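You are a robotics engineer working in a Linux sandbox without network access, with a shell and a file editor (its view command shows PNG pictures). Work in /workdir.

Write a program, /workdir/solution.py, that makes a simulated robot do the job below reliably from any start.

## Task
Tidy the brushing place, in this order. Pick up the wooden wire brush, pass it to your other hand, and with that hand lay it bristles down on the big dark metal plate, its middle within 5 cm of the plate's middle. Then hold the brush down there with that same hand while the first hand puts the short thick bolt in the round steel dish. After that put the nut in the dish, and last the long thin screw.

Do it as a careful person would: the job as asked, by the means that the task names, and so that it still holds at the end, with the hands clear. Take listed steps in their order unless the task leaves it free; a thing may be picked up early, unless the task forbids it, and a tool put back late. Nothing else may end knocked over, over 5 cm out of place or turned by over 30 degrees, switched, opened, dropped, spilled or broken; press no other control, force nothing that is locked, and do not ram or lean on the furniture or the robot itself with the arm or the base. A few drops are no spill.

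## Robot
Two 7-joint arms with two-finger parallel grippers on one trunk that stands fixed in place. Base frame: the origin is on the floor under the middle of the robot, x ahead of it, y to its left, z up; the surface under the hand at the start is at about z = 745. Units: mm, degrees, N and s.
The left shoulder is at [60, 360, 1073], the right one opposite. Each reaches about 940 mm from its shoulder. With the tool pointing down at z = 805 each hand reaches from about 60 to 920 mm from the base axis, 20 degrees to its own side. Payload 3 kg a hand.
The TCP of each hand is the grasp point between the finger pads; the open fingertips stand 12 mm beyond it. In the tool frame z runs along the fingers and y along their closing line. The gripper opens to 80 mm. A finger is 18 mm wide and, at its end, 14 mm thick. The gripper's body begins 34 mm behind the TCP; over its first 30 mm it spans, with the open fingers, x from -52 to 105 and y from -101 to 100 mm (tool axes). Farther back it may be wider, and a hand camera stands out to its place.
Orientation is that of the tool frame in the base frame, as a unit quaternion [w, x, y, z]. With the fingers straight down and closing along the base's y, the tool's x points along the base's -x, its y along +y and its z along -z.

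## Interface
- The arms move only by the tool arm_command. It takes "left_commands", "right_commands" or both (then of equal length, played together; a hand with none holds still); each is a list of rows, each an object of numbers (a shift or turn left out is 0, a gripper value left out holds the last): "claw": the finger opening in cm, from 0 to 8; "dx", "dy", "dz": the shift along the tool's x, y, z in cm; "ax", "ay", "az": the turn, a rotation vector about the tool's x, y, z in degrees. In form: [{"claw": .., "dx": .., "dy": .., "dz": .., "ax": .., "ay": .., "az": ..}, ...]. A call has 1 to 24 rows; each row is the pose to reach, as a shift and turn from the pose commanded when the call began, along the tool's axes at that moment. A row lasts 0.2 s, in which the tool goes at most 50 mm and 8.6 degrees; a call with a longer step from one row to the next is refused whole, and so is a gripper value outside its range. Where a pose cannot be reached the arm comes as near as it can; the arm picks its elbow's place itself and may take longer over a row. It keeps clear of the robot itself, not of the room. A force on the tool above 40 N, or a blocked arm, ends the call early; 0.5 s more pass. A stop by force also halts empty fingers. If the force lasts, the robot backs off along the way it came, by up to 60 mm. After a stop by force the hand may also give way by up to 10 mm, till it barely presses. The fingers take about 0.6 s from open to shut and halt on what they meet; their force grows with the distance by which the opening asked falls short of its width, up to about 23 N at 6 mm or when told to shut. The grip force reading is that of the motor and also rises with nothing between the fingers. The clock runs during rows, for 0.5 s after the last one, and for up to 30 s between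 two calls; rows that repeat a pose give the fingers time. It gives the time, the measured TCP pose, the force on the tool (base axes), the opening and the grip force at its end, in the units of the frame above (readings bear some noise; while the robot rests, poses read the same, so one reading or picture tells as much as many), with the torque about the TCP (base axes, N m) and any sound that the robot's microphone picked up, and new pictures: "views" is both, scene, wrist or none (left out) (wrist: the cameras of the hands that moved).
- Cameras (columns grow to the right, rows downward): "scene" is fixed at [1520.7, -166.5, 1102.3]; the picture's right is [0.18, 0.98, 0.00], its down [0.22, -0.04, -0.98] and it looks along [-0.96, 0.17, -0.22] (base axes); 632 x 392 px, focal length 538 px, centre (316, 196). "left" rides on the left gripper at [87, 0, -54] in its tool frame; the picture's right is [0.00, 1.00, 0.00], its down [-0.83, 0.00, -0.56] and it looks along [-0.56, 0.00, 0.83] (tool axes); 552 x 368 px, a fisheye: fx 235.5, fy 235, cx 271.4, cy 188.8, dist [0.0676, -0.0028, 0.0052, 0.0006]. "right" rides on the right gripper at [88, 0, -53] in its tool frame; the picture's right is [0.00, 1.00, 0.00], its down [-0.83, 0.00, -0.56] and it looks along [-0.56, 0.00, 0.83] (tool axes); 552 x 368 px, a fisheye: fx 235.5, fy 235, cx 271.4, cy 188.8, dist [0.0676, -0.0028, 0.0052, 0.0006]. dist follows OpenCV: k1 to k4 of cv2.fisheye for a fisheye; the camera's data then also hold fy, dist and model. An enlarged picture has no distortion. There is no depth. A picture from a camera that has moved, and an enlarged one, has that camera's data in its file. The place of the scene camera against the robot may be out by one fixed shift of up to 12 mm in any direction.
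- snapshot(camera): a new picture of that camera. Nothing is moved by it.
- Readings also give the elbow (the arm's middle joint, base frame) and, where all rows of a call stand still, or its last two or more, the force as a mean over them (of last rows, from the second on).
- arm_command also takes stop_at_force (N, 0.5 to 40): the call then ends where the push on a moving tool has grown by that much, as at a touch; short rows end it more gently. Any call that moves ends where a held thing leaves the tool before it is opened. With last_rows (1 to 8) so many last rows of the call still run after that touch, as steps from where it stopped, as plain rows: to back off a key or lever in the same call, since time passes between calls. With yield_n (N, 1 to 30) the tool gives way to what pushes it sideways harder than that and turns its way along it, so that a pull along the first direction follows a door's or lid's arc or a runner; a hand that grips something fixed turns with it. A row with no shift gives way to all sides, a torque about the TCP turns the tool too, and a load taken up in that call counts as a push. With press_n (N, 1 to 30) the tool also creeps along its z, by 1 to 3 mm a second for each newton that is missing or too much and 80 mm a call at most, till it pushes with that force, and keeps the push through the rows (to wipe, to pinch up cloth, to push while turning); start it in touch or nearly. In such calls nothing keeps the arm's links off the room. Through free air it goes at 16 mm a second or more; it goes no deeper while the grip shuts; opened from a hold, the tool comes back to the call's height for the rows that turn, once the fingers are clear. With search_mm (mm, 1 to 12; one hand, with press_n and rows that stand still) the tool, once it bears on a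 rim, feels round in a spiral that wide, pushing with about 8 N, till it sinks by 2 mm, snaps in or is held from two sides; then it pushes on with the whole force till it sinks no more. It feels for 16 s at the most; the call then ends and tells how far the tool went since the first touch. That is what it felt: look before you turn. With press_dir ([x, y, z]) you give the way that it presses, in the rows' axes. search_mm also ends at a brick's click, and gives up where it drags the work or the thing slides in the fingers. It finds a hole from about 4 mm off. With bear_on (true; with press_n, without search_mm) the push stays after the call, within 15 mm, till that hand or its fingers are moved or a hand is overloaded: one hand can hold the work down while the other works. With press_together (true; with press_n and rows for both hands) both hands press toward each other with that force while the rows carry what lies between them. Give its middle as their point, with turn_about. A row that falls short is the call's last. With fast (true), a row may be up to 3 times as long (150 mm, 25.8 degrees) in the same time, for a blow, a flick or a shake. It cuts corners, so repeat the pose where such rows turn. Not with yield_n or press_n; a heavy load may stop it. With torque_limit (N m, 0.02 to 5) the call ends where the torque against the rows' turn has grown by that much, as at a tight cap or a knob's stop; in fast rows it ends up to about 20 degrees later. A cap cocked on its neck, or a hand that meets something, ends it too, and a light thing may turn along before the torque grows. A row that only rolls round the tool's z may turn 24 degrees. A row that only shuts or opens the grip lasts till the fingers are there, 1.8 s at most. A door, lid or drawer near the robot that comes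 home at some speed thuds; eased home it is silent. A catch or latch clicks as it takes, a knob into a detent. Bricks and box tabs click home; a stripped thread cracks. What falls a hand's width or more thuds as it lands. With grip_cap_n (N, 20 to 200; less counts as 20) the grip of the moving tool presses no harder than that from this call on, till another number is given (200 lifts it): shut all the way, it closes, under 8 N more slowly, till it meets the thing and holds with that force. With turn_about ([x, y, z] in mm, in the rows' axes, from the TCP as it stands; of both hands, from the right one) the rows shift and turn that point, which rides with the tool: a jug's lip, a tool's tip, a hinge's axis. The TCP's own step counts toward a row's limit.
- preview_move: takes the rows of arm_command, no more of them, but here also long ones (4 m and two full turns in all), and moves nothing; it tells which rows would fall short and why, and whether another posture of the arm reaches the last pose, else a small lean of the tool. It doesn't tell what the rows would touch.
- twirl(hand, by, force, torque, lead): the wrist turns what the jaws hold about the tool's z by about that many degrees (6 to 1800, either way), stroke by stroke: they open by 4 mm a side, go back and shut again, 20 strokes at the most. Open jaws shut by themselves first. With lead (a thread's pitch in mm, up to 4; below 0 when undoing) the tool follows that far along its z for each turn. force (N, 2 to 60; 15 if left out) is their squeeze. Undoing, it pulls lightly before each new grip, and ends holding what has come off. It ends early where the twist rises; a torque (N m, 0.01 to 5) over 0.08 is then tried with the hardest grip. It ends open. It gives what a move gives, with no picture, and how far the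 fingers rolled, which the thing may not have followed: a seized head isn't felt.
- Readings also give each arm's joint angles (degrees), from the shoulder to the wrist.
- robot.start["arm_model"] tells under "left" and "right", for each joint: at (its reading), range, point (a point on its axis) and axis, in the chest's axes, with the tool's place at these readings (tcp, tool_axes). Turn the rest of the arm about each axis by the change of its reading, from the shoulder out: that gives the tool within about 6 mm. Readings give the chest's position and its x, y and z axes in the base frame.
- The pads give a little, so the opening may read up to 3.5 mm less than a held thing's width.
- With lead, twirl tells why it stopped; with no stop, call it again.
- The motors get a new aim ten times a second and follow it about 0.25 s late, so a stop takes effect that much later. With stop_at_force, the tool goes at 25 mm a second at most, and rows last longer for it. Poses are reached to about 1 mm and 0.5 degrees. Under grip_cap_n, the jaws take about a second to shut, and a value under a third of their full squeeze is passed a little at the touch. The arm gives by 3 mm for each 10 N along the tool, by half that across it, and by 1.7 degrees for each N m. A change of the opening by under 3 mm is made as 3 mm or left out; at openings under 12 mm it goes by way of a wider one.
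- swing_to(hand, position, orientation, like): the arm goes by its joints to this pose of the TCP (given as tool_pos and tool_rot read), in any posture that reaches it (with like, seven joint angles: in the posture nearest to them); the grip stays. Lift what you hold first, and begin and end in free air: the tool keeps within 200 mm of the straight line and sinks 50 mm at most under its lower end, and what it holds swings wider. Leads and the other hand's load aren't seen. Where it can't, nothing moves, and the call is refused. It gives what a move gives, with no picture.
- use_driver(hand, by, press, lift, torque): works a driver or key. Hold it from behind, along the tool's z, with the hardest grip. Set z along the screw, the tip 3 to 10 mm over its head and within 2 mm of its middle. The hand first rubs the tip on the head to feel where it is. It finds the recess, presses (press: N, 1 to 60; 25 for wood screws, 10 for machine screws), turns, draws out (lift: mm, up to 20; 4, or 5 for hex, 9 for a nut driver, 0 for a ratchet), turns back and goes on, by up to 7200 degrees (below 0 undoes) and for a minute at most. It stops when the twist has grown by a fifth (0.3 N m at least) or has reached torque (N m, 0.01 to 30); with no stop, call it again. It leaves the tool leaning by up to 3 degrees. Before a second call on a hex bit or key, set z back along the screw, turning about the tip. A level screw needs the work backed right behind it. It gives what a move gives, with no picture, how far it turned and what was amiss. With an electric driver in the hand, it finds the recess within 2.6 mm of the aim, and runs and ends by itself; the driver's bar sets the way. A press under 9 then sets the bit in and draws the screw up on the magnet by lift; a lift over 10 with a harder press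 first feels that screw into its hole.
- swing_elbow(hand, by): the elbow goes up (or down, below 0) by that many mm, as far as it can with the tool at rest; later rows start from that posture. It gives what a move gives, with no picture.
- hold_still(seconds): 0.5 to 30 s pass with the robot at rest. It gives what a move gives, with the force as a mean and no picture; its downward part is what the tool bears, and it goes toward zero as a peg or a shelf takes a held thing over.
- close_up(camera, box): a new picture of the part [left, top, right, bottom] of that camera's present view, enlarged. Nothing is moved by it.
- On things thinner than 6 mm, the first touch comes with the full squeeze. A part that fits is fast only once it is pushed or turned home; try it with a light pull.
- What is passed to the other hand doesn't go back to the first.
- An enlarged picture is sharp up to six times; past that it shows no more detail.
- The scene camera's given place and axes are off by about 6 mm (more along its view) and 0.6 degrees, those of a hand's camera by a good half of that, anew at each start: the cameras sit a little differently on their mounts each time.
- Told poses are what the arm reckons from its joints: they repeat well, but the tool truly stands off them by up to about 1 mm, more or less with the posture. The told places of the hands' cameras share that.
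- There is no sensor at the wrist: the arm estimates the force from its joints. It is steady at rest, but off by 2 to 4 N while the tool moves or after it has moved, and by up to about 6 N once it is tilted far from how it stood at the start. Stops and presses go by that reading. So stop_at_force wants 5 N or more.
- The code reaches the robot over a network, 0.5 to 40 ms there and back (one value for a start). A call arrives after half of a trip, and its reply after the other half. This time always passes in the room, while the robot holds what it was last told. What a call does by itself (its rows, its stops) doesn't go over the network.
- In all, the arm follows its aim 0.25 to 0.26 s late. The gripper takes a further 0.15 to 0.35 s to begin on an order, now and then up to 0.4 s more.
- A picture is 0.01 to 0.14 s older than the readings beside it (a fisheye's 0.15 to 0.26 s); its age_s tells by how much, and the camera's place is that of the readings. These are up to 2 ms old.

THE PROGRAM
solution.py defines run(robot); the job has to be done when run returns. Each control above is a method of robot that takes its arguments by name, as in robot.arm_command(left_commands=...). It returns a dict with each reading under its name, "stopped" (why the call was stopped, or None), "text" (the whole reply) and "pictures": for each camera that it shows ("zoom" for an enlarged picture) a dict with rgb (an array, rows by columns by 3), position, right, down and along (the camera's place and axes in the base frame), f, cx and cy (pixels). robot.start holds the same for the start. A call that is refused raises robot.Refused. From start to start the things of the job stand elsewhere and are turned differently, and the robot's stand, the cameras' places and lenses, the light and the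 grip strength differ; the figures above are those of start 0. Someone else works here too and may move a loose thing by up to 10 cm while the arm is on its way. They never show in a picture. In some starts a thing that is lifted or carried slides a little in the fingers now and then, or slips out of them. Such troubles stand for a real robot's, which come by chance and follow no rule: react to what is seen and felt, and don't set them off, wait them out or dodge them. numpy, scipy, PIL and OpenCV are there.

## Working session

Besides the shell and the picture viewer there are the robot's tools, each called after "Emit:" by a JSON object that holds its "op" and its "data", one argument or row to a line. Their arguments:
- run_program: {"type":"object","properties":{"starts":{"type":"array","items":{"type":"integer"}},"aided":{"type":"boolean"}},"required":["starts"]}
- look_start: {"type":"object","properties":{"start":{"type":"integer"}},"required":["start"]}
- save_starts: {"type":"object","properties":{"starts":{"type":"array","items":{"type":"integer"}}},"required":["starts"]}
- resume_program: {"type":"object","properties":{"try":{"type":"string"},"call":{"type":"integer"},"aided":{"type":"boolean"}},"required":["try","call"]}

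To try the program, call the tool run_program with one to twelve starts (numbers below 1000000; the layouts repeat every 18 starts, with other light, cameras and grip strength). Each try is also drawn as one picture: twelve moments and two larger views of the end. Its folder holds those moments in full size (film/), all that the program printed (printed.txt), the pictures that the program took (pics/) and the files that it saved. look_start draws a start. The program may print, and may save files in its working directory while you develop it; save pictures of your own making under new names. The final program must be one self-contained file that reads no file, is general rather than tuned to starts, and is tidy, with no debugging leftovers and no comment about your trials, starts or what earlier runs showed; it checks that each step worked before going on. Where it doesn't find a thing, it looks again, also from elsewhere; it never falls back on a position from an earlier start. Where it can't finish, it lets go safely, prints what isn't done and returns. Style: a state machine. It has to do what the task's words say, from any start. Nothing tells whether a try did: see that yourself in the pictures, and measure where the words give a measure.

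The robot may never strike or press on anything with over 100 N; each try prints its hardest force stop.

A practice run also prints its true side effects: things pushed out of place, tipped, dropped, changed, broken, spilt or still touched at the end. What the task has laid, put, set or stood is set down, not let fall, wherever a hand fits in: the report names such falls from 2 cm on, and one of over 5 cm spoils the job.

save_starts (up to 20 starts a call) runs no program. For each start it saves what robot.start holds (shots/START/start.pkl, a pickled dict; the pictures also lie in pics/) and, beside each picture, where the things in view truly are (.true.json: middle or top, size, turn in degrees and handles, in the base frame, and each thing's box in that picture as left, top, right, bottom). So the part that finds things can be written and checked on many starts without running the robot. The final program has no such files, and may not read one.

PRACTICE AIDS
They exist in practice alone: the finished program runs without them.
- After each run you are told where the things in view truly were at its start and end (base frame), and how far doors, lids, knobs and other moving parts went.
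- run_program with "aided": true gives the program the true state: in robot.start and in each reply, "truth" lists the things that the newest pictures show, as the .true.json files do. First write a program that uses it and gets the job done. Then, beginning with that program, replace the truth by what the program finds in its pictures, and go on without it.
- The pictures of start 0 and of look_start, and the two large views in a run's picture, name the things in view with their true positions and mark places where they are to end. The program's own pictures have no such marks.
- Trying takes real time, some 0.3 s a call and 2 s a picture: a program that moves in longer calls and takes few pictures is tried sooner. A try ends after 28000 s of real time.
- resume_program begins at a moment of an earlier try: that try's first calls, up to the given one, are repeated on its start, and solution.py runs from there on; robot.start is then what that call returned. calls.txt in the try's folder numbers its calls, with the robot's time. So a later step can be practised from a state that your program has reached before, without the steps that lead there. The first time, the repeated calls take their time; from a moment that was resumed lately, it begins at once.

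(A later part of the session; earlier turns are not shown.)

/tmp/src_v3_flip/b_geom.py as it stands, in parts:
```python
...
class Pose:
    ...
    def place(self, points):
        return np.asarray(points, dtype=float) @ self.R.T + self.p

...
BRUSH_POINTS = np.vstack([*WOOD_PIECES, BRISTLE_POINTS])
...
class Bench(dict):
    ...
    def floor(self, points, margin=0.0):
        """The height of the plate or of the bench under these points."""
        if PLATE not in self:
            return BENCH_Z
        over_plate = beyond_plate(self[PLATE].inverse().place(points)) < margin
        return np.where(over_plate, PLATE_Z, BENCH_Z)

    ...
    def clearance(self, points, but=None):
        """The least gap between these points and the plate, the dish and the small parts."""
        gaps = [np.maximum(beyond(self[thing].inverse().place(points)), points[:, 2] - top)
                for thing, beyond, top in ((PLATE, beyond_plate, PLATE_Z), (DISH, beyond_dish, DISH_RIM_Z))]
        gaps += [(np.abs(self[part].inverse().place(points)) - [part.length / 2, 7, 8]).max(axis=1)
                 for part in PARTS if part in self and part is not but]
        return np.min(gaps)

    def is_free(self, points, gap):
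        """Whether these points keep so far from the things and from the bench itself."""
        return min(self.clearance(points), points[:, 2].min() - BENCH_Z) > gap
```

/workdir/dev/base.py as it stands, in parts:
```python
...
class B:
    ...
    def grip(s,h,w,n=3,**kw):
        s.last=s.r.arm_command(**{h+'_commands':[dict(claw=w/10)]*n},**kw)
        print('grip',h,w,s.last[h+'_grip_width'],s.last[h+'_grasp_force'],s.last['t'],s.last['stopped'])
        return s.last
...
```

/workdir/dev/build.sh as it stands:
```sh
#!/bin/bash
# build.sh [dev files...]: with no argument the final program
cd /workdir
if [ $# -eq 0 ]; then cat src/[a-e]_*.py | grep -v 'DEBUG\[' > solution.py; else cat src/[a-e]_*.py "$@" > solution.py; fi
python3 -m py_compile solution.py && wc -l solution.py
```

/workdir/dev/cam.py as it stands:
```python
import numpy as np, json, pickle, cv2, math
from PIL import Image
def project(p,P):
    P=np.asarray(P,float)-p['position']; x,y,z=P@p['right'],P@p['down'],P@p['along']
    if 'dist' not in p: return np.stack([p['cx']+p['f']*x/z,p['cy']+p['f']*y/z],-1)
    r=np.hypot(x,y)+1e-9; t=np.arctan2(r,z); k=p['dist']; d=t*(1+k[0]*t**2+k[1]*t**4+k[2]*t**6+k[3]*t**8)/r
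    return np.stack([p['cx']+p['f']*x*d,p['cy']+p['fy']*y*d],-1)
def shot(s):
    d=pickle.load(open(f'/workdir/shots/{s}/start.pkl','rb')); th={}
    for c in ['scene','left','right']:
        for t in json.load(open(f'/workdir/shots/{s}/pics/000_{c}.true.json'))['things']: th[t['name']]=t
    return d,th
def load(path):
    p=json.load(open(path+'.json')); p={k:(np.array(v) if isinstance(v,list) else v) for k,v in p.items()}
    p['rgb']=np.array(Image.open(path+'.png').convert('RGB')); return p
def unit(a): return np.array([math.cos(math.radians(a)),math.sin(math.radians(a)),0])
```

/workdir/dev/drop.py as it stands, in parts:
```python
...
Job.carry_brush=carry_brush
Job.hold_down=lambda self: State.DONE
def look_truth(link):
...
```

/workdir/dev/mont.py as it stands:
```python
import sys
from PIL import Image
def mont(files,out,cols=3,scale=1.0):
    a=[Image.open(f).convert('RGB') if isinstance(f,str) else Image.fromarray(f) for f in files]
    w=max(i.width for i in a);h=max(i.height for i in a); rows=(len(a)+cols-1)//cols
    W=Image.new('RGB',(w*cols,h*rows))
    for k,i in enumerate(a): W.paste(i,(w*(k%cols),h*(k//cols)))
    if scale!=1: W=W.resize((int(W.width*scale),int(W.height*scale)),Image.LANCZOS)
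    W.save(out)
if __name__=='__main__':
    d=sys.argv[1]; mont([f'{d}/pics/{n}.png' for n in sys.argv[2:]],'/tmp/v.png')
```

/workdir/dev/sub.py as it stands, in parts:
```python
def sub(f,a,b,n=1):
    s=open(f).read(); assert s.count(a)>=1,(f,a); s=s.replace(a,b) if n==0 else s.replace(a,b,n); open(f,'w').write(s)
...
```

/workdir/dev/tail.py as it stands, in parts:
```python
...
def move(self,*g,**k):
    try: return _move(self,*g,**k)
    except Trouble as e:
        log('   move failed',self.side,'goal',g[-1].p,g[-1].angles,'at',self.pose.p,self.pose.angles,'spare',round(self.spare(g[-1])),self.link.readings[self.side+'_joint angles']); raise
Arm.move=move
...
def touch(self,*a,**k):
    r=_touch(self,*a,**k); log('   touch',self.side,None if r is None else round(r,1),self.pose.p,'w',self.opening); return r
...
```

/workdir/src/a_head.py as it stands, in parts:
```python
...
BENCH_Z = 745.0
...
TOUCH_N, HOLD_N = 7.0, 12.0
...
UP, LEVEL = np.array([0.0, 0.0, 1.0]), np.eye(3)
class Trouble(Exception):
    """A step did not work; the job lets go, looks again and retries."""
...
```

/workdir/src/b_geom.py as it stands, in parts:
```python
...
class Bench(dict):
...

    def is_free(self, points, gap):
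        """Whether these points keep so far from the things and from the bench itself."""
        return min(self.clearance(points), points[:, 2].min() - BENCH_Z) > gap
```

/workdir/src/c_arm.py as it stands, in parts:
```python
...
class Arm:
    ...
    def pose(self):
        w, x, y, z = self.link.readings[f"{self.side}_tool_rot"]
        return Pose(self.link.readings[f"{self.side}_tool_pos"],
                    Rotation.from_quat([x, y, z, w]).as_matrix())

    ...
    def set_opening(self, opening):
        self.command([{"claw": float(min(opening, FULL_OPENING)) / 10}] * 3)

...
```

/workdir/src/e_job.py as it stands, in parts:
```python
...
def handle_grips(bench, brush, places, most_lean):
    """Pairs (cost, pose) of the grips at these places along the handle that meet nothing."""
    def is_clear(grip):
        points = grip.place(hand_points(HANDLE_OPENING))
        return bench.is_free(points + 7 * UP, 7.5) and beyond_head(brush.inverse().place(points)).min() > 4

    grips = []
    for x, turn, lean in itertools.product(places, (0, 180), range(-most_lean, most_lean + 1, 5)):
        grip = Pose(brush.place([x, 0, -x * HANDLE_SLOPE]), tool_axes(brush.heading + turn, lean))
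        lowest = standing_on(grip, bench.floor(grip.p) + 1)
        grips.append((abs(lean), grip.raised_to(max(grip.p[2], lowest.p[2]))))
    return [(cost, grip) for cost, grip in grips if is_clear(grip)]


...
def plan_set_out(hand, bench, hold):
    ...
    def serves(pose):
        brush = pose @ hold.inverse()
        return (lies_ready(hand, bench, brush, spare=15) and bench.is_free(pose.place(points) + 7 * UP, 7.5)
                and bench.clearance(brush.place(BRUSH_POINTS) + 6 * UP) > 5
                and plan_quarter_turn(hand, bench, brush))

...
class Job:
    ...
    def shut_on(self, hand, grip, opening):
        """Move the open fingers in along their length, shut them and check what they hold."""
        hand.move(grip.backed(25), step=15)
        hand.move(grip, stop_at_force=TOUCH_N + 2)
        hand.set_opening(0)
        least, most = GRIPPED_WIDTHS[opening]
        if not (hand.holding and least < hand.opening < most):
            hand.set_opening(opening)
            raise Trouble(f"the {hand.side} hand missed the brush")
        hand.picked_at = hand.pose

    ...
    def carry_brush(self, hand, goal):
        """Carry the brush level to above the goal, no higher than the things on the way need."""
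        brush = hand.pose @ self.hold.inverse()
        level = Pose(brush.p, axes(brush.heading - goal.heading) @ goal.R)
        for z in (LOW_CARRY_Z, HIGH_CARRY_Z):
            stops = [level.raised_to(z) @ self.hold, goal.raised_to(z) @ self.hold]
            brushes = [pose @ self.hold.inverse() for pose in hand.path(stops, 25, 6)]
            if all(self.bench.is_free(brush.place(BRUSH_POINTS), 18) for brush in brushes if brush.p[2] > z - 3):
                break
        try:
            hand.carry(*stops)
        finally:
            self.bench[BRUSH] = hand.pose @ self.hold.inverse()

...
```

View /workdir/runs/022_start10/film.png

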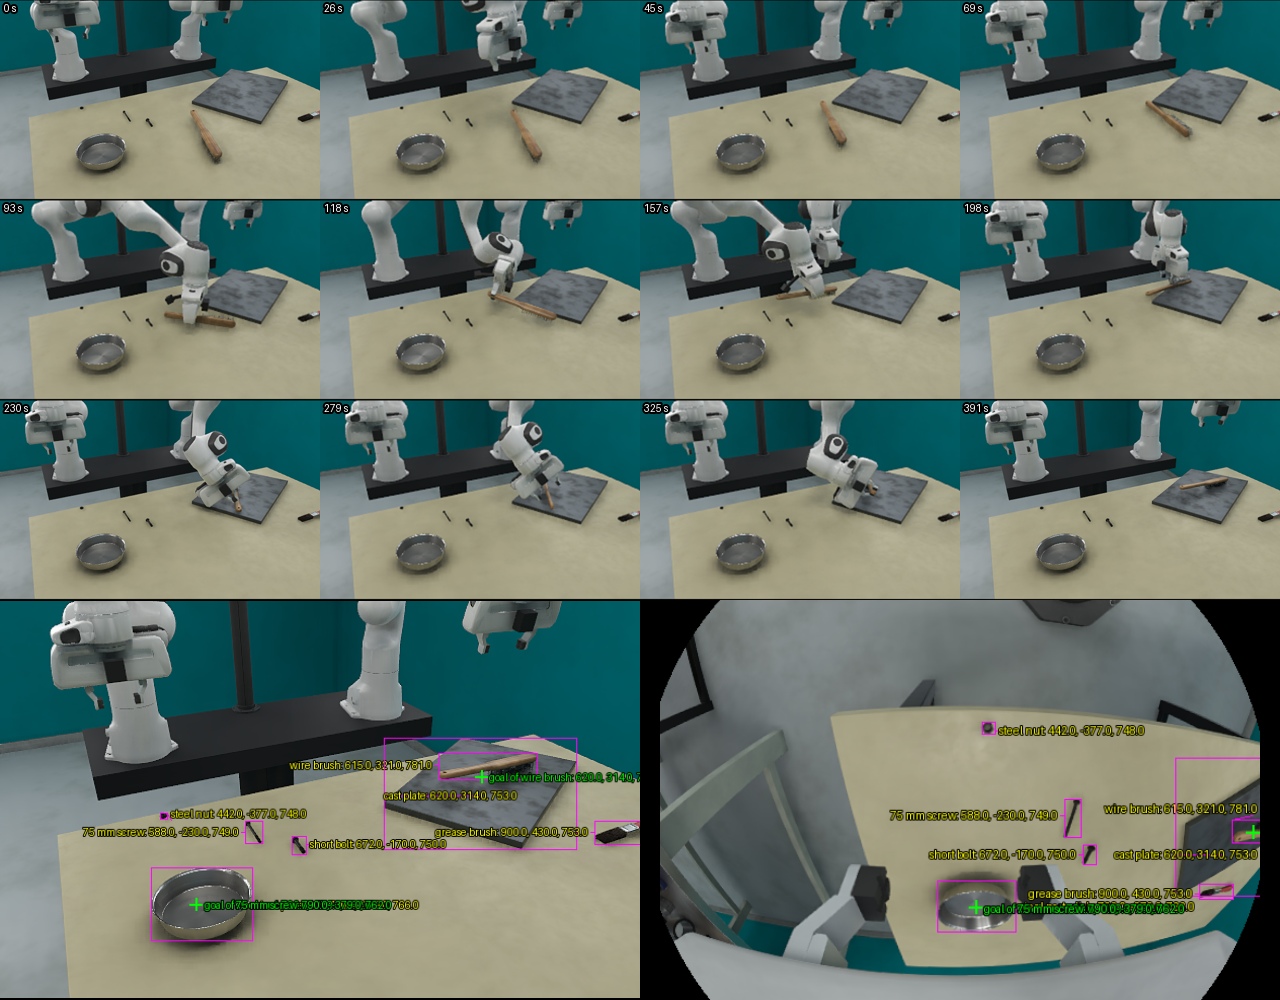

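```bash
cd /workdir; grep -E "^[0-9]+s|move failed|stop:" runs/021_start9/log.txt | cut -c1-190 | sed -n '1,40p'; cat /tmp/t8.py; cat dev/sub.py
```

```text
0s SURVEY wR 79.9 wL 79.9 FL [0.0, 0.0, 0.0] brush [650.0, -70.0, 765.0] 0.0 0
14s FIND_BRUSH wR 79.9 wL 79.9 FL [0.8, -0.7, 1.0] brush [650.0, -70.0, 765.0] 0.0 0
20s GRIP_BRUSH wR 79.9 wL 79.9 FL [-0.2, 0.8, 2.0] brush [650.0, -70.0, 765.0] 0.0 0
28s PASS_BRUSH wR 29.5 wL 79.9 FL [-2.7, 1.6, 1.0] brush [650.0, -69.0, 765.0] 0.0 0
36s RECOVER wR 55.6 wL 79.9 FL [0.8, 0.8, 0.1] brush [562.0, -1.0, 759.0] 46.0 83
37s FIND_BRUSH wR 55.6 wL 79.9 FL [0.4, -0.4, -0.6] brush [562.0, -1.0, 759.0] 46.0 83
47s ROLL_BRUSH wR 79.6 wL 79.9 FL [-0.1, 0.7, 0.0] brush [562.0, -1.0, 759.0] 46.0 83
     stop: stopped in row 1 (right hand): the force on the tool changed by as much as was asked; the  F [0.9, 0.2, 0.2] [0.3, -0.2, -1.1]
   move failed right goal [609.9  53.6 767.4] [-134.3   10.  -180. ] at [609.   53.5 774.4] [-134.3   10.2  179.7] spare 114 [12.8, 49.7, 24.9, 99.1, -34.1, 28.2, 11.6]
54s RECOVER wR 55.6 wL 79.9 FL [0.9, 0.2, 0.2] brush [562.0, -1.0, 759.0] 46.0 83
56s FIND_BRUSH wR 55.6 wL 79.9 FL [2.2, -0.5, 1.2] brush [562.0, -1.0, 759.0] 46.0 83
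64s ROLL_BRUSH wR 79.6 wL 79.9 FL [0.9, -0.5, -0.9] brush [562.0, -1.0, 759.0] 46.0 83
     stop: stopped in row 1 (right hand): the force on the tool changed by as much as was asked; the  F [0.2, -0.4, 1.4] [-2.9, -0.4, -1.3]
   move failed right goal [609.6  53.5 767.4] [-134.1    0.  -180. ] at [609.5  53.3 773. ] [-133.6    0.   179.9] spare 100 [11.2, 54.0, 30.3, 90.3, -34.8, 45.5, 9.8]
70s RECOVER wR 55.6 wL 79.9 FL [0.2, -0.4, 1.4] brush [562.0, -1.0, 759.0] 46.0 83
73s FIND_BRUSH wR 55.6 wL 79.9 FL [0.2, -0.4, 1.4] brush [562.0, -1.0, 759.0] 46.0 83
80s ROLL_BRUSH wR 79.6 wL 79.9 FL [0.6, 0.5, -0.9] brush [562.0, -1.0, 759.0] 46.0 83
     stop: stopped in row 1 (right hand): the force on the tool passed its limit at 40 N (the reading F [0.5, -0.1, 1.3] [-3.1, -0.5, 2.2]
   move failed right goal [610.   53.6 767.4] [-134.4   10.   180. ] at [609.   52.5 774.5] [-134.    10.1 -180. ] spare 114 [7.7, 51.8, 30.7, 98.4, -42.5, 30.9, 16.1]
87s RECOVER wR 55.4 wL 79.9 FL [0.5, -0.1, 1.3] brush [562.0, -1.0, 759.0] 46.0 83
89s FIND_BRUSH wR 55.6 wL 79.9 FL [0.4, -0.2, 1.3] brush [562.0, -1.0, 759.0] 46.0 83
98s ROLL_BRUSH wR 79.6 wL 79.9 FL [0.0, -0.4, 0.3] brush [562.0, -1.0, 759.0] 46.0 83
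     stop: stopped in row 1 (right hand): the force on the tool changed by as much as was asked; the  F [0.1, 1.1, 0.6] [-0.6, -0.3, -0.7]
   move failed right goal [609.5  53.3 767.4] [-133.9   20.   180. ] at [607.4  51.9 775.6] [-133.8   20.  -179.9] spare 114 [16.6, 47.1, 17.8, 105.6, -34.9, 11.5, 14.0]
105s RECOVER wR 55.6 wL 79.9 FL [0.1, 1.1, 0.6] brush [562.0, -1.0, 759.0] 46.0 83
107s FIND_BRUSH wR 55.6 wL 79.9 FL [1.8, -0.1, 0.6] brush [562.0, -1.0, 759.0] 46.0 83
115s ROLL_BRUSH wR 79.6 wL 79.9 FL [1.1, 0.3, 0.1] brush [562.0, -1.0, 759.0] 46.0 83
     stop: stopped in row 1 (right hand): the force on the tool changed by as much as was asked; the  F [0.3, 1.9, 0.5] [-2.4, -1.0, -1.8]
   move failed right goal [609.8  53.7 767.4] [-134.2    0.   180. ] at [610.   53.7 773.2] [-134.6   -0.1  180. ] spare 100 [12.0, 53.7, 29.4, 90.2, -33.7, 45.3, 10.2]
122s RECOVER wR 55.4 wL 79.9 FL [0.3, 1.9, 0.5] brush [562.0, -1.0, 759.0] 46.0 83
124s FIND_BRUSH wR 55.6 wL 79.9 FL [0.4, 2.0, 0.4] brush [562.0, -1.0, 759.0] 46.0 83
132s ROLL_BRUSH wR 79.6 wL 79.9 FL [1.6, 0.8, -0.4] brush [562.0, -1.0, 759.0] 46.0 83
     stop: stopped in row 1 (right hand): the force on the tool changed by as much as was asked; the  F [0.3, -1.2, 1.4] [-1.1, -0.1, 1.1]
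   move failed right goal [609.8  53.7 767.4] [-134.2    0.   180. ] at [610.   53.5 773.1] [-134.4    0.2  179.8] spare 100 [9.8, 54.7, 32.1, 90.2, -36.8, 45.9, 11.5]
138s RECOVER wR 55.6 wL 79.9 FL [0.3, -1.2, 1.4] brush [562.0, -1.0, 759.0] 46.0 83
141s FIND_BRUSH wR 55.6 wL 79.9 FL [0.3, -1.1, 1.4] brush [562.0, -1.0, 759.0] 46.0 83
148s ROLL_BRUSH wR 79.6 wL 79.9 FL [-0.4, 1.1, 0.4] brush [562.0, -1.0, 759.0] 46.0 83
     stop: stopped in row 1 (right hand): the force on the tool passed its limit at 40 N (the reading F [-0.5, -0.2, 1.1] [-3.3, -1.2, 4.2]
   move failed right goal [609.5  53.3 767.4] [-134.3    0.  -180. ] at [609.5  53.2 772.9] [-134.1   -0.   179.7] spare 100 [7.7, 55.9, 34.9, 90.0, -39.8, 47.2, 12.7]
155s RECOVER wR 55.4 wL 79.9 FL [-0.5, -0.2, 1.1] brush [562.0, -1.0, 759.0] 46.0 83
exec(open('/workdir/dev/lib.py').read())
import time
names={PLATE:'cast plate',DISH:'steel parts dish',BRUSH:'wire brush',BOLT:'short bolt',NUT:'steel nut',SCREW:'75 mm screw'}
R,L=Arm.__new__(Arm),Arm.__new__(Arm)
for a,side in((R,'right'),(L,'left')): a.side=side;a.shoulder=SHOULDERS[side];a.outward=math.copysign(90,a.shoulder[1])
def truth_bench(s):
    th={}
    for k in (s,s+18,s+36): th={**shot(k)[1],**th}
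    b=Bench()
    for t,n in names.items():
        if n in th: b[t]=Pose(th[n]['centre'],axes(th[n]['yaw']))
    b[BRUSH]=b[BRUSH].raised_to(774.5); b[PLATE]=b[PLATE].raised_to(PLATE_Z); return b
def ang(p): 
    e=Rotation.from_matrix(p.R@np.diag([1,-1,-1.])).as_euler('ZYX',degrees=True); return e.round().astype(int)
if __name__=='__main__':
  for s in range(18):
    b=truth_bench(s); t=time.time()
    if plan_head_grip(R,b) is None: p=plan_pull(R,b); print('pull',p); b[BRUSH]=b[BRUSH].shifted(p)
    g=plan_head_grip(R,b); h=b[BRUSH].inverse()@g; free=TIP if h.p[0]<50 else NECK
    out=f'{s:2d} grip s{h.p[0]:.0f} {ang(g)} sp{R.spare(g):.0f}'
    for fr in (free,NECK+TIP-free):
        hold=head_grip(fr); c=plan_lay(L,b,hold)
        if c is None: out+=' | NO LAY'; continue
        br=c@hold.inverse(); pr=plan_press(L,br)
        out+=f' | lay{fr:.0f} h{ang(c)[0]} off{level_distance(br.p,b[PLATE].p):.0f} sp{L.spare(c):.0f} press s{br.inverse().place(pr.p)[0]:.0f} {ang(pr)[:2]} sp{L.spare(pr):.0f} dbolt{level_distance(pr.p,b[BOLT].p):.0f}'
    for part in PARTS:
        p=plan_pinch(R,b,part) if part in b else None; out+=f' | {ang(p)[:2] if p else None}'
    d=plan_in_dish(R,b[DISH].p,DISH_FLOOR_Z); out+=f' | dish {ang(d)[1]} {level_distance(d.p,b[DISH].p):.0f} sp{R.spare(d):.0f}'
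    print(out,f'{time.time()-t:.1f}s')
def sub(f,a,b,n=1):
    s=open(f).read(); assert s.count(a)>=1,(f,a); s=s.replace(a,b) if n==0 else s.replace(a,b,n); open(f,'w').write(s)
A,B,C,D,E,T='src/a_head.py','src/b_geom.py','src/c_arm.py','src/d_see.py','src/e_job.py','dev/tail.py'
```

```bash
cd /workdir; python3 /tmp/t8.py > /tmp/t8_before.txt 2>&1; cat > /tmp/ed.py <<'EOF'
exec(open('/workdir/dev/sub.py').read())
sub(B,'''    def is_free(self, points, gap):
        """Whether these points keep so far from the things and from the bench itself."""
        return min(self.clearance(points), points[:, 2].min() - BENCH_Z) > gap
''','''    def is_free(self, points, above, beside=7.0):
        """Whether these points keep so far above the bench, and above or beside its things."""
        points = points + UP * (beside - above)
        return min(self.clearance(points), points[:, 2].min() - BENCH_Z) > beside
''')
sub(E,'return bench.is_free(points + 7 * UP, 7.5) and beyond_head','return bench.is_free(points, 1) and beyond_head')
sub(E,'bench.floor(grip.p) + 1)','bench.floor(grip.p) + 2)')
sub(E,'bench.is_free(pose.place(points) + 7 * UP, 7.5)','bench.is_free(pose.place(points), 0.5)')
sub(E,'is_free(brush.place(BRUSH_POINTS), 18)','is_free(brush.place(BRUSH_POINTS), 18, 18)')
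sub(E,'''        hand.move(grip, stop_at_force=TOUCH_N + 2)
        hand.set_opening(0)
''','''        hand.touch(grip, early=3, late=0)
        if math.dist(hand.pose.p, grip.p) > 5:
            raise Trouble(f"the {hand.side} hand met something on its way to the brush")
        hand.set_opening(0)
''')
EOF
python3 /tmp/ed.py; dev/build.sh dev/tail.py; cat dev/lib.py | head -20; python3 /tmp/t8.py > /tmp/t8_after.txt 2>&1; diff <(sed 's/ [0-9.]*s$//' /tmp/t8_before.txt) <(sed 's/ [0-9.]*s$//' /tmp/t8_after.txt) | cut -c1-200; grep -c pull /tmp/t8_after.txt; head -3 /tmp/t8_after.txt | cut -c1-250
```

```text
1332 solution.py
import sys,glob,json,pickle
sys.path.insert(0,'/workdir/dev')
DEBUG={}
for _f in sorted(glob.glob('/workdir/src/[a-e]_*.py')): exec(compile(open(_f).read(),_f,'exec'))
from cam import shot,load
from mont import mont
np.set_printoptions(precision=1,suppress=True,linewidth=170)
def hand_of(d,c):
    w,x,y,z=d[c+'_tool_rot']; return Pose(d[c+'_tool_pos'],Rotation.from_quat([x,y,z,w]).as_matrix())
def arrays(p): return {k:(np.array(v) if isinstance(v,(list,tuple)) else v) for k,v in p.items()}
def calib(d,c):
    v=View(arrays(d['pictures'][c]),hand_of(d,c),80); return v.mount_error(),v.bench_tone()
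def start_view(s,c,cache={}):
    d,th=shot(s)
    try: cal=pickle.load(open(f'/tmp/cal_{s}_{c}.pkl','rb'))
    except FileNotFoundError: cal=calib(d,c); pickle.dump(cal,open(f'/tmp/cal_{s}_{c}.pkl','wb'))
    return View(arrays(d['pictures'][c]),hand_of(d,c),80,*cal),th,cal
def hand_from_pic(p,d,c):
    p0=arrays(d['pictures'][c]); h0=hand_of(d,c)
    F=lambda q: Pose(q['position'],np.column_stack([q['right'],q['down'],q['along']]))
2
 0 grip s11 [-158   14    0] sp92 | lay101 h90 off0 sp90 press s60 [90  0] sp95 dbolt520 | lay11 h90 off0 sp104 press s60 [90  0] sp109 dbolt402 | [-90   0] | [-145    0] | [-90   0] | dish 0 0 sp90 0.2s
 1 grip s101 [-124   20    0] sp84 | lay11 h90 off0 sp118 press s60 [90  0] sp124 dbolt424 | lay101 h90 off0 sp105 press s60 [90  0] sp110 dbolt542 | [-90   0] | [-155    0] | [-90   0] | dish 0 0 sp76 0.2s
 2 grip s101 [-168   20    0] sp91 | lay11 h90 off0 sp124 press s60 [90  0] sp129 dbolt340 | lay101 h90 off0 sp110 press s60 [90  0] sp115 dbolt456 | [-90   0] | [-140    0] | [-90   0] | dish 24 20 sp14 0.1s
```

```bash
cd /workdir; sed -i 's/^Job.hold_down=lambda self: State.DONE$//; s/^SEED=1;/SEED=2;/' dev/drop.py; dev/build.sh dev/tail.py dev/drop.py
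```

```text
1373 solution.py
```

Emit:
{"op": "run_program", "data": {
  "starts": [2,4,7,12,13,14,15,16,17],
  "aided": true
}}

```text
start 2: the program ran to its end; ended at 473 s after 317 calls; force stops 0; side effects: none; picture: runs/023_start2/film.png
truly, at the start (base frame, mm): wire brush middle [657.0, -95.0, 765.0], turned -168.0 degrees; cast plate middle [523.0, 215.0, 753.0], turned 76.0 degrees; short bolt middle [622.0, -170.0, 750.0], turned -90.0 degrees; steel parts dish middle [907.0, -194.0, 766.0], turned 112.0 degrees; steel nut middle [417.0, -296.0, 748.0], turned -95.0 degrees; 75 mm screw middle [538.0, -230.0, 749.0], turned -90.0 degrees
truly, at the end (base frame, mm): wire brush middle [525.0, 219.0, 781.0], turned -91.0 degrees; cast plate middle [523.0, 215.0, 753.0], turned 76.0 degrees; short bolt middle [881.0, -172.0, 764.0], turned -77.0 degrees; steel parts dish middle [906.0, -195.0, 766.0], turned 113.0 degrees; steel nut middle [894.0, -225.0, 762.0], turned -110.0 degrees; 75 mm screw middle [888.0, -197.0, 763.0], turned 101.0 degrees
PASS_BRUSH: dropped on purpose
SET_OUT: stopped in row 6 (right hand): the held thing left the tool
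PASS_BRUSH: stopped in row 4 (right hand): the held thing left the tool
LAY_BRUSH: dropped on purpose
PUT_PART: stopped in row 3 (right hand): the held thing left the tool
The brush stands on the plate; the bolt, the nut and the screw lie in the dish.

start 4: the program ran to its end; ended at 430 s after 273 calls; force stops 0; side effects: none; picture: runs/023_start4/film.png
truly, at the start (base frame, mm): wire brush middle [845.0, -71.0, 765.0], turned 4.0 degrees; cast plate middle [557.0, 252.0, 753.0], turned 21.0 degrees; short bolt middle [622.0, -220.0, 750.0], turned -90.0 degrees; steel parts dish middle [839.0, -267.0, 766.0], turned -68.0 degrees; steel nut middle [480.0, -144.0, 748.0], turned -157.0 degrees; 75 mm screw middle [538.0, -280.0, 749.0], turned -90.0 degrees; grease brush middle [850.0, 380.0, 753.0], turned -90.0 degrees
truly, at the end (base frame, mm): wire brush middle [559.0, 254.0, 781.0], turned 91.0 degrees; cast plate middle [557.0, 252.0, 753.0], turned 21.0 degrees; short bolt middle [822.0, -242.0, 764.0], turned -81.0 degrees; steel parts dish middle [839.0, -267.0, 766.0], turned -68.0 degrees; steel nut middle [828.0, -298.0, 762.0], turned 160.0 degrees; 75 mm screw middle [826.0, -269.0, 763.0], turned -83.0 degrees
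PASS_BRUSH: dropped on purpose
LAY_BRUSH: dropped on purpose
The brush stands on the plate; the bolt, the nut and the screw lie in the dish.

start 7: the program ran to its end; ended at 346 s after 232 calls; force stops 0; side effects: none; picture: runs/023_start7/film.png
truly, at the start (base frame, mm): wire brush middle [569.0, -154.0, 765.0], turned -10.0 degrees; cast plate middle [518.0, 208.0, 753.0], turned 88.0 degrees; short bolt middle [622.0, -220.0, 750.0], turned -90.0 degrees; steel parts dish middle [862.0, -460.0, 766.0], turned -169.0 degrees; steel nut middle [619.0, -418.0, 748.0], turned 169.0 degrees; 75 mm screw middle [538.0, -280.0, 749.0], turned -90.0 degrees
truly, at the end (base frame, mm): wire brush middle [519.0, 212.0, 781.0], turned 90.0 degrees; cast plate middle [518.0, 208.0, 753.0], turned 87.0 degrees; short bolt middle [853.0, -430.0, 764.0], turned -95.0 degrees; steel parts dish middle [862.0, -460.0, 766.0], turned -169.0 degrees; steel nut middle [843.0, -487.0, 762.0], turned 140.0 degrees; 75 mm screw middle [849.0, -459.0, 763.0], turned -97.0 degrees
GRIP_BRUSH: the brush is no longer where it was seen
PASS_BRUSH: dropped on purpose
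LAY_BRUSH: dropped on purpose
The brush stands on the plate; the bolt, the nut and the screw lie in the dish.

start 12: the program ran to its end; ended at 375 s after 239 calls; force stops 0; side effects: none; picture: runs/023_start12/film.png
truly, at the start (base frame, mm): wire brush middle [600.0, -70.0, 765.0], turned 0.0 degrees; cast plate middle [633.0, 146.0, 753.0], turned 3.0 degrees; short bolt middle [572.0, -170.0, 750.0], turned -90.0 degrees; steel parts dish middle [777.0, -299.0, 766.0], turned 165.0 degrees; steel nut middle [589.0, -310.0, 748.0], turned 4.0 degrees; 75 mm screw middle [488.0, -230.0, 749.0], turned -90.0 degrees
truly, at the end (base frame, mm): wire brush middle [634.0, 146.0, 781.0], turned 90.0 degrees; cast plate middle [633.0, 146.0, 753.0], turned 2.0 degrees; short bolt middle [773.0, -251.0, 764.0], turned -89.0 degrees; steel parts dish middle [777.0, -299.0, 766.0], turned 165.0 degrees; steel nut middle [779.0, -329.0, 762.0], turned -29.0 degrees; 75 mm screw middle [778.0, -298.0, 763.0], turned -85.0 degrees; grease brush middle [800.0, 430.0, 753.0], turned -90.0 degrees
PASS_BRUSH: dropped on purpose
LAY_BRUSH: dropped on purpose
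PUT_PART: stopped in row 17 (right hand): the held thing left the tool
The brush stands on the plate; the bolt, the nut and the screw lie in the dish.

start 13: the program ran to its end; ended at 67 s after 45 calls; force stops 0; side effects: none; picture: runs/023_start13/film.png
truly, at the start (base frame, mm): wire brush middle [859.0, -50.0, 765.0], turned 174.0 degrees; cast plate middle [560.0, 368.0, 753.0], turned 105.0 degrees; short bolt middle [622.0, -120.0, 750.0], turned -90.0 degrees; steel parts dish middle [806.0, -327.0, 766.0], turned 158.0 degrees; steel nut middle [449.0, -385.0, 748.0], turned 102.0 degrees; 75 mm screw middle [538.0, -180.0, 749.0], turned -90.0 degrees
truly, at the end (base frame, mm): wire brush middle [774.0, 53.0, 759.0], turned -133.0 degrees; cast plate middle [560.0, 368.0, 753.0], turned 105.0 degrees; short bolt middle [622.0, -120.0, 750.0], turned -90.0 degrees; steel parts dish middle [806.0, -327.0, 766.0], turned 158.0 degrees; steel nut middle [449.0, -385.0, 748.0], turned 102.0 degrees; 75 mm screw middle [538.0, -180.0, 749.0], turned -90.0 degrees
PASS_BRUSH: dropped on purpose
Stopped because the brush is out of reach. Not done: passing the brush, laying the brush on the plate, putting the bolt in the dish, putting the nut in the dish, putting the screw in the dish.

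start 14: the program ran to its end; ended at 362 s after 250 calls; force stops 0; side effects: none; picture: runs/023_start14/film.png
truly, at the start (base frame, mm): wire brush middle [626.0, -87.0, 765.0], turned 166.0 degrees; cast plate middle [615.0, 298.0, 753.0], turned -120.0 degrees; short bolt middle [672.0, -170.0, 750.0], turned -90.0 degrees; steel parts dish middle [673.0, -406.0, 766.0], turned 103.0 degrees; steel nut middle [540.0, -431.0, 748.0], turned 94.0 degrees; 75 mm screw middle [588.0, -230.0, 749.0], turned -90.0 degrees
truly, at the end (base frame, mm): wire brush middle [612.0, 301.0, 781.0], turned -90.0 degrees; cast plate middle [615.0, 298.0, 753.0], turned -120.0 degrees; short bolt middle [677.0, -380.0, 764.0], turned -92.0 degrees; steel parts dish middle [673.0, -406.0, 766.0], turned 103.0 degrees; steel nut middle [672.0, -437.0, 762.0], turned 55.0 degrees; 75 mm screw middle [675.0, -408.0, 763.0], turned -95.0 degrees
GRIP_BRUSH: the brush is no longer where it was seen
PASS_BRUSH: dropped on purpose
LAY_BRUSH: dropped on purpose
The brush stands on the plate; the bolt, the nut and the screw lie in the dish.

start 15: the program ran to its end; ended at 520 s after 395 calls; force stops 0; side effects: none; picture: runs/023_start15/film.png
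truly, at the start (base frame, mm): wire brush middle [700.0, -20.0, 765.0], turned 0.0 degrees; cast plate middle [667.0, 263.0, 753.0], turned -75.0 degrees; short bolt middle [672.0, -120.0, 750.0], turned -90.0 degrees; steel parts dish middle [845.0, -366.0, 766.0], turned 27.0 degrees; steel nut middle [737.0, -82.0, 748.0], turned 34.0 degrees; 75 mm screw middle [588.0, -180.0, 749.0], turned -90.0 degrees
truly, at the end (base frame, mm): wire brush middle [661.0, 266.0, 781.0], turned 91.0 degrees; cast plate middle [667.0, 263.0, 753.0], turned -75.0 degrees; short bolt middle [673.0, -129.0, 750.0], turned -89.0 degrees; steel parts dish middle [845.0, -366.0, 766.0], turned 27.0 degrees; steel nut middle [720.0, -28.0, 748.0], turned 19.0 degrees; 75 mm screw middle [588.0, -180.0, 749.0], turned -90.0 degrees
PASS_BRUSH: dropped on purpose
LAY_BRUSH: dropped on purpose
GRIP_PART: the bolt is no longer where it was seen
GRIP_PART: the bolt is no longer where it was seen
GRIP_PART: the bolt is no longer where it was seen
GRIP_PART: the bolt is no longer where it was seen
GRIP_PART: the bolt is no longer where it was seen
GRIP_PART: the bolt is no longer where it was seen
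GRIP_PART: the bolt is no longer where it was seen
GRIP_PART: the bolt is no longer where it was seen
GRIP_PART: the bolt is no longer where it was seen
GRIP_PART: the bolt is no longer where it was seen
GRIP_PART: the bolt is no longer where it was seen
GRIP_PART: the bolt is no longer where it was seen
Stopped because RECOVER was tried 12 times. Not done: putting the bolt in the dish, putting the nut in the dish, putting the screw in the dish.

start 16: the program ran to its end; ended at 378 s after 246 calls; force stops 0; side effects: none; picture: runs/023_start16/film.png
truly, at the start (base frame, mm): wire brush middle [565.0, -101.0, 765.0], turned -159.0 degrees; cast plate middle [633.0, 192.0, 753.0], turned -6.0 degrees; short bolt middle [672.0, -220.0, 750.0], turned -90.0 degrees; steel parts dish middle [835.0, -450.0, 766.0], turned -54.0 degrees; steel nut middle [453.0, -277.0, 748.0], turned -139.0 degrees; 75 mm screw middle [588.0, -280.0, 749.0], turned -90.0 degrees
truly, at the end (base frame, mm): wire brush middle [635.0, 201.0, 781.0], turned -91.0 degrees; cast plate middle [633.0, 192.0, 753.0], turned -6.0 degrees; short bolt middle [838.0, -421.0, 764.0], turned -95.0 degrees; steel parts dish middle [835.0, -450.0, 766.0], turned -54.0 degrees; steel nut middle [832.0, -479.0, 762.0], turned 172.0 degrees; 75 mm screw middle [834.0, -450.0, 763.0], turned -97.0 degrees
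PASS_BRUSH: dropped on purpose
LAY_BRUSH: dropped on purpose
The brush stands on the plate; the bolt, the nut and the screw lie in the dish.

start 17: the program ran to its end; ended at 423 s after 290 calls; force stops 0; side effects: none; picture: runs/023_start17/film.png
truly, at the start (base frame, mm): wire brush middle [550.0, -100.0, 765.0], turned -1.0 degrees; cast plate middle [504.0, 215.0, 753.0], turned -100.0 degrees; short bolt middle [622.0, -220.0, 750.0], turned -90.0 degrees; steel parts dish middle [800.0, -226.0, 766.0], turned -169.0 degrees; steel nut middle [709.0, -458.0, 748.0], turned 29.0 degrees; 75 mm screw middle [538.0, -280.0, 749.0], turned -90.0 degrees
truly, at the end (base frame, mm): wire brush middle [504.0, 217.0, 781.0], turned 90.0 degrees; cast plate middle [504.0, 215.0, 753.0], turned -100.0 degrees; short bolt middle [796.0, -200.0, 764.0], turned -78.0 degrees; steel parts dish middle [800.0, -226.0, 766.0], turned -169.0 degrees; steel nut middle [807.0, -257.0, 762.0], turned 25.0 degrees; 75 mm screw middle [802.0, -227.0, 763.0], turned -80.0 degrees
PASS_BRUSH: dropped on purpose
TURN_UP: the brush is no longer where it was seen
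LAY_BRUSH: dropped on purpose
The brush stands on the plate; the bolt, the nut and the screw lie in the dish.
```

```bash
cd /workdir; tail -14 runs/023_start13/log.txt | cut -c1-200; echo; grep -n -A14 -m2 "GRIP_PART" runs/023_start15/log.txt | cut -c1-200; grep -E "RESULT|DROP" runs/023_start15/log.txt | cut -c1-150; ls runs/023_start15/pics | tail -8
```

```text
45s RECOVER wR 55.8 wL 80.0 FL [0.1, 1.3, 0.8] brush [774.0, 53.0, 759.0] -133.0 83
   swung left [-35.3, -27.5, 26.7, 155.0, 15.2, 51.1, -20.9] -> [-35.3 -27.5  26.7 155.   15.3  51.  -20.9] 1.5
47s FIND_BRUSH wR 55.8 wL 80.0 FL [0.0, 1.4, 0.5] brush [774.0, 53.0, 759.0] -133.0 83
   swung left [-35.0, -27.7, 26.4, 155.3, 15.7, 50.7, -21.3] -> [-35.  -27.7  26.4 155.3  15.7  50.7 -21.3] 1.5
   spot r brush [765.3  59.1 760.4] [-133.1    0.    83. ] ERR [1.4 0.1 1.1] [-0.  -0.1  0. ] tilt 83 0.96 [4592, 2407]
   spot r brush [765.3  59.7 760.4] [-133.2    0.    83. ] ERR [1.  0.  1.5] [-0.  -0.2  0. ] tilt 83 0.94 [4794, 2843]
59s TURN_UP wR 79.8 wL 80.0 FL [0.5, 0.9, -1.1] brush [774.0, 53.0, 759.0] -133.0 83
RESULT turn_up SET_OUT
59s SET_OUT wR 79.8 wL 80.0 FL [0.5, 0.9, -1.1] brush [774.0, 53.0, 759.0] -133.0 83
RESULT set_out DRAW_NEARER
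59s DRAW_NEARER wR 79.8 wL 80.0 FL [0.5, 0.9, -1.1] brush [774.0, 53.0, 759.0] -133.0 83
  !! Stuck the brush is out of reach
   swung left [-35.2, -27.4, 26.7, 155.1, 15.2, 50.9, -20.8] -> [-35.2 -27.5  26.7 155.1  15.2  51.  -20.8] 2.2
   swung left [-34.9, -27.8, 26.3, 155.2, 15.7, 50.8, -21.2] -> [-34.9 -27.6  26.3 155.3  15.7  50.6 -21.2] 1.5

94:293s GRIP_PART wR 79.8 wL 0.0 FL [-1.8, 3.4, 12.1] brush [665.0, 266.0, 781.0] 91.0 0
95-   spot r bolt [ 815. -325.  749.] [-144.5    0.     0. ] ERR [ 142. -196.] 
96-  !! Trouble the bolt is no longer where it was seen
97-296s RECOVER wR 44.6 wL 0.0 FL [-1.7, 3.0, 11.9] brush [665.0, 266.0, 781.0] 91.0 0
98-298s CHECK_PART wR 44.6 wL 0.0 FL [-1.9, 3.2, 12.2] brush [665.0, 266.0, 781.0] 91.0 0
99-   spot r dish [ 843.9 -366.2  787. ] [0. 0. 0.] ERR [-1.1 -0.2] 0.99
100-   contents 0 []
101-   contents 0 []
102-303s FIND_PART wR 79.8 wL 0.0 FL [-0.3, 4.0, 11.9] brush [665.0, 266.0, 781.0] 91.0 0
103-   spot r bolt NONE 
104-   spot r bolt [ 672.  -130.3  749. ] [179.1   0.    0. ] ERR [-1.  -1.3] 
105-   spot r bolt [ 672.1 -128.7  749. ] [-179.5    0.     0. ] ERR [-0.9  0.3] 
106:311s GRIP_PART wR 79.8 wL 0.0 FL [-1.1, 4.9, 12.2] brush [665.0, 266.0, 781.0] 91.0 0
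107-   spot r bolt [ 814.7 -324.3  749. ] [-144.5    0.     0. ] ERR [ 141.7 -195.3] 
108-  !! Trouble the bolt is no longer where it was seen
109-314s RECOVER wR 44.6 wL 0.0 FL [-1.9, 3.1, 12.2] brush [665.0, 266.0, 781.0] 91.0 0
110-316s CHECK_PART wR 44.6 wL 0.0 FL [-1.9, 3.0, 12.2] brush [665.0, 266.0, 781.0] 91.0 0
111-   spot r dish [ 843.2 -366.6  787. ] [0. 0. 0.] ERR [-1.8 -0.6] 0.98
112-   contents 7 []
113-   contents 0 []
114-321s FIND_PART wR 79.8 wL 0.0 FL [-1.9, 3.3, 12.3] brush [665.0, 266.0, 781.0] 91.0 0
115-   spot r bolt NONE 
116-   spot r bolt [ 672.  -130.2  749. ] [179.   0.   0.] ERR [-1.  -1.2] 
117-   spot r bolt [ 672.4 -128.8  749. ] [-179.3    0.     0. ] ERR [-0.6  0.2] 
118-329s GRIP_PART wR 79.8 wL 0.0 FL [-2.1, 3.2, 12.3] brush [665.0, 266.0, 781.0] 91.0 0
119-   spot r bolt [ 814.3 -326.   749. ] [-143.7    0.     0. ] ERR [ 141.3 -197. ] 
120-  !! Trouble the bolt is no longer where it was seen
  DROP right [700.5 -23.7 830.3] [-160.5   11.4 -143.5]
RESULT turn_up SET_OUT
RESULT set_out DRAW_NEARER
RESULT draw_nearer FIND_BRUSH 83 [660.0, -56.0, 759.0] -6.0
RESULT turn_up SET_OUT
RESULT set_out FIND_BRUSH 83 [509.0, -123.0, 759.0] 51.0
RESULT turn_up FIND_BRUSH 0 [526.0, -147.0, 765.0] 48.0
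  DROP left [653.9 319.9 830.3] [ 101.9   16.3 -142.6]
RESULT turn_up SET_OUT
RESULT set_out FIND_BRUSH 83 [686.0, 309.0, 775.0] 176.0
RESULT turn_up FIND_BRUSH 0 [691.0, 343.0, 781.0] 176.0
422_right.json
422_right.png
425_right.json
425_right.png
428_right.json
428_right.png
431_right.json
431_right.png
```

```bash
cd /workdir; for d in runs/023_start*; do echo $d; grep -E "RESULT.*(FIND_BRUSH|TROUBLE)" $d/log.txt | cut -c8-120 | uniq | head -14; done
```

```text
runs/023_start12
set_out FIND_BRUSH 83 [619.0, -110.0, 759.0] 22.0
turn_up FIND_BRUSH 0 [620.0, -97.0, 765.0] 25.0
set_out FIND_BRUSH 178 [682.0, 118.0, 779.0] 139.0
turn_up FIND_BRUSH 83 [654.0, 82.0, 775.0] 141.0
turn_up FIND_BRUSH 0 [639.0, 59.0, 781.0] 142.0
runs/023_start13
runs/023_start14
draw_nearer FIND_BRUSH 178 [551.0, 6.0, 763.0] 173.0
set_out FIND_BRUSH 173 [563.0, 2.0, 773.0] -123.0
turn_up FIND_BRUSH 85 [525.0, 22.0, 767.0] -125.0
turn_up FIND_BRUSH 0 [512.0, 31.0, 765.0] -130.0
runs/023_start15
draw_nearer FIND_BRUSH 83 [660.0, -56.0, 759.0] -6.0
set_out FIND_BRUSH 83 [509.0, -123.0, 759.0] 51.0
turn_up FIND_BRUSH 0 [526.0, -147.0, 765.0] 48.0
set_out FIND_BRUSH 83 [686.0, 309.0, 775.0] 176.0
turn_up FIND_BRUSH 0 [691.0, 343.0, 781.0] 176.0
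runs/023_start16
set_out FIND_BRUSH 83 [623.0, -71.0, 759.0] -154.0
turn_up FIND_BRUSH 1 [641.0, -99.0, 765.0] -155.0
set_out FIND_BRUSH 83 [676.0, 172.0, 775.0] -34.0
turn_up FIND_BRUSH 0 [657.0, 146.0, 781.0] -32.0
runs/023_start17
set_out FIND_BRUSH 178 [650.0, -151.0, 763.0] 39.0
turn_up FIND_BRUSH 85 [682.0, -184.0, 764.0] 36.0
set_out FIND_BRUSH 83 [656.0, -158.0, 759.0] 40.0
turn_up TROUBLE the brush is no longer where it was seen (83, [678.0, -82.0, 759.0], 39.0)
set_out FIND_BRUSH 83 [630.0, -125.0, 759.0] 45.0
set_out FIND_BRUSH 83 [627.0, -126.0, 759.0] 44.0
turn_up FIND_BRUSH 21 [658.0, -153.0, 811.0] 49.0
runs/023_start2
set_out FIND_BRUSH 178 [652.0, -90.0, 763.0] -175.0
turn_up FIND_BRUSH 178 [654.0, -105.0, 763.0] -168.0
set_out FIND_BRUSH 178 [591.0, -89.0, 763.0] -154.0
turn_up FIND_BRUSH 83 [608.0, -137.0, 759.0] -148.0
set_out TROUBLE stopped in row 6 (right hand): the held thing left the tool (83, [583.0, -94.0, 759.0], -157.0)
turn_up FIND_BRUSH 0 [570.0, -74.0, 765.0] -158.0
runs/023_start4
draw_nearer FIND_BRUSH 0 [765.0, -73.0, 765.0] 5.0
set_out FIND_BRUSH 178 [563.0, -116.0, 763.0] 46.0
turn_up FIND_BRUSH 83 [540.0, -87.0, 759.0] 59.0
turn_up FIND_BRUSH 0 [525.0, -77.0, 765.0] 64.0
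set_out FIND_BRUSH 83 [586.0, 139.0, 775.0] 137.0
turn_up FIND_BRUSH 0 [564.0, 116.0, 781.0] 138.0
runs/023_start7
set_out FIND_BRUSH 178 [562.0, 117.0, 779.0] 133.0
turn_up FIND_BRUSH 83 [528.0, 85.0, 775.0] 137.0
turn_up FIND_BRUSH 0 [509.0, 68.0, 781.0] 138.0
```

```bash
cd /workdir; tail -30 dev/lib.py; grep -n "" runs/023_start15/calls.txt | tail -22 | cut -c1-110; grep -B8 -A10 "FIND_BRUSH 21" runs/023_start17/log.txt | cut -c1-170
```

```text
DEBUG={}
for _f in sorted(glob.glob('/workdir/src/[a-e]_*.py')): exec(compile(open(_f).read(),_f,'exec'))
from cam import shot,load
from mont import mont
np.set_printoptions(precision=1,suppress=True,linewidth=170)
def hand_of(d,c):
    w,x,y,z=d[c+'_tool_rot']; return Pose(d[c+'_tool_pos'],Rotation.from_quat([x,y,z,w]).as_matrix())
def arrays(p): return {k:(np.array(v) if isinstance(v,(list,tuple)) else v) for k,v in p.items()}
def calib(d,c):
    v=View(arrays(d['pictures'][c]),hand_of(d,c),80); return v.mount_error(),v.bench_tone()
def start_view(s,c,cache={}):
    d,th=shot(s)
    try: cal=pickle.load(open(f'/tmp/cal_{s}_{c}.pkl','rb'))
    except FileNotFoundError: cal=calib(d,c); pickle.dump(cal,open(f'/tmp/cal_{s}_{c}.pkl','wb'))
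    return View(arrays(d['pictures'][c]),hand_of(d,c),80,*cal),th,cal
def hand_from_pic(p,d,c):
    p0=arrays(d['pictures'][c]); h0=hand_of(d,c)
    F=lambda q: Pose(q['position'],np.column_stack([q['right'],q['down'],q['along']]))
    return F(p)@F(p0).inverse()@h0
def run_view(folder,name,opening):
    s=int(folder.split('start')[1]); c=name.split('_')[1]; p=load(f'{folder}/pics/{name}'); d,_=shot(s)
    return View(p,hand_from_pic(p,d,c),opening,*start_view(s,c)[2])
def overlay(v):
    im=v.picture['rgb'].copy(); e=cv2.Canny(v.clear*255,50,100)>0; im[e]=(255,0,0); return im
def show_match(match,brush):
    t=match.chart; im=np.clip(np.exp(t.tones)*170,0,255).astype(np.uint8); c=match.drawn(brush)
    a=im.copy(); a[~t.seen]//=3
    for val,col in((1,(255,255,0)),(2,(0,255,255))): a[cv2.Canny((c==val).astype(np.uint8)*255,50,100)>0]=col
    b=np.zeros_like(im); b[...,0]=t.wood*255; b[...,2]=np.clip(t.roughness*255/0.044,0,255); b[...,1]=(match.bristle_gain>0)*120
    return np.hstack([a,b])
374:374 488.9 s arm_command
375:375 489.9 s hold_still
376:376 489.9 s snapshot
377:377 490.9 s arm_command
378:378 491.9 s hold_still
379:379 492.0 s snapshot
380:380 494.2 s arm_command
381:381 495.2 s hold_still
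382:382 495.3 s snapshot
383:383 498.4 s arm_command
384:384 499.4 s hold_still
385:385 499.5 s snapshot
386:386 501.4 s arm_command
387:387 502.5 s hold_still
388:388 502.5 s snapshot
389:389 504.1 s arm_command
390:390 505.5 s arm_command
391:391 508.8 s arm_command
392:392 513.8 s swing_to
393:393 516.1 s arm_command
394:394 519.0 s arm_command
395:395 519.7 s arm_command
   touch right -0.0 [ 607.1 -131.9  760.4] w 14.0
RESULT set_out FIND_BRUSH 83 [627.0, -126.0, 759.0] 44.0
203s FIND_BRUSH wR 40.0 wL 80.1 FL [0.8, -0.8, 0.2] brush [627.0, -126.0, 759.0] 44.0 83
   swung left [38.4, -36.1, -48.1, 153.9, -31.6, 56.3, 15.1] -> [ 39.  -36.5 -48.7 153.9 -32.3  56.6  15.5] 1.4
   spot r brush [ 620.6 -118.6  760.4] [ 44.6   0.  -83. ] ERR [ 0.6 -0.2  0.4] [ 0.1 -0.6 -0. ] tilt 83 0.96 [4939, 2801]
211s TURN_UP wR 80.1 wL 80.1 FL [-0.2, -0.8, -0.9] brush [627.0, -126.0, 759.0] 44.0 83
   find_brush_near [ 619.4 -119.2  760.4] [ 44.6   0.  -83. ] ERR [-0.8 -0.1  0.8] [ 0.1 -0.5 -0. ] tilt 83 0.94
   touch right None [ 536.8 -195.   760.5] w 40.0
RESULT turn_up FIND_BRUSH 21 [658.0, -153.0, 811.0] 49.0
235s FIND_BRUSH wR 80.1 wL 80.1 FL [1.2, 0.2, -0.5] brush [658.0, -153.0, 811.0] 49.0 21
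   swung right [-51.0, -32.3, 42.3, 154.0, 26.7, 54.4, -30.0] -> [-11.9 -24.8   2.7 155.6   1.7  49.1 -10.6] 4.9
   swung left [38.9, -36.4, -48.6, 153.9, -32.1, 56.5, 15.4] -> [ 38.9 -36.4 -48.6 153.9 -32.1  56.5  15.4] 1.4
   spot r brush [ 644.3 -152.9  774.5] [41.9  0.   0. ] ERR [1.  0.6 0. ] [-0.1  0.   0. ] tilt 0 0.98 [6534, 4991]
   spot r brush [ 644.1 -152.8  774.5] [41.9  0.   0. ] ERR [0.9 0.8 0. ] [-0.1  0.   0. ] tilt 0 0.98 [6271, 4786]
249s GRIP_BRUSH wR 80.1 wL 80.1 FL [0.5, -1.0, -0.8] brush [644.0, -154.0, 765.0] 42.0 0
   find_brush_near [ 646.1 -150.9  774.5] [41.8  0.   0. ] ERR [3.6 0.9 0. ] [-0.2  0.   0. ] tilt 0 0.97
   touch right None [ 654.1 -144.   774.8] w 55.9
257s PASS_BRUSH wR 29.9 wL 80.1 FL [1.6, -0.9, -1.5] brush [644.0, -153.0, 765.0] 42.0 0
   find_held_brush [600.  -57.3 814.8] [89.7 -2.1 -0.3] ERR [ 1.7  0.1 -1.7] [ 0.7 -2.1 -0.3] tilt 0 0.98
```

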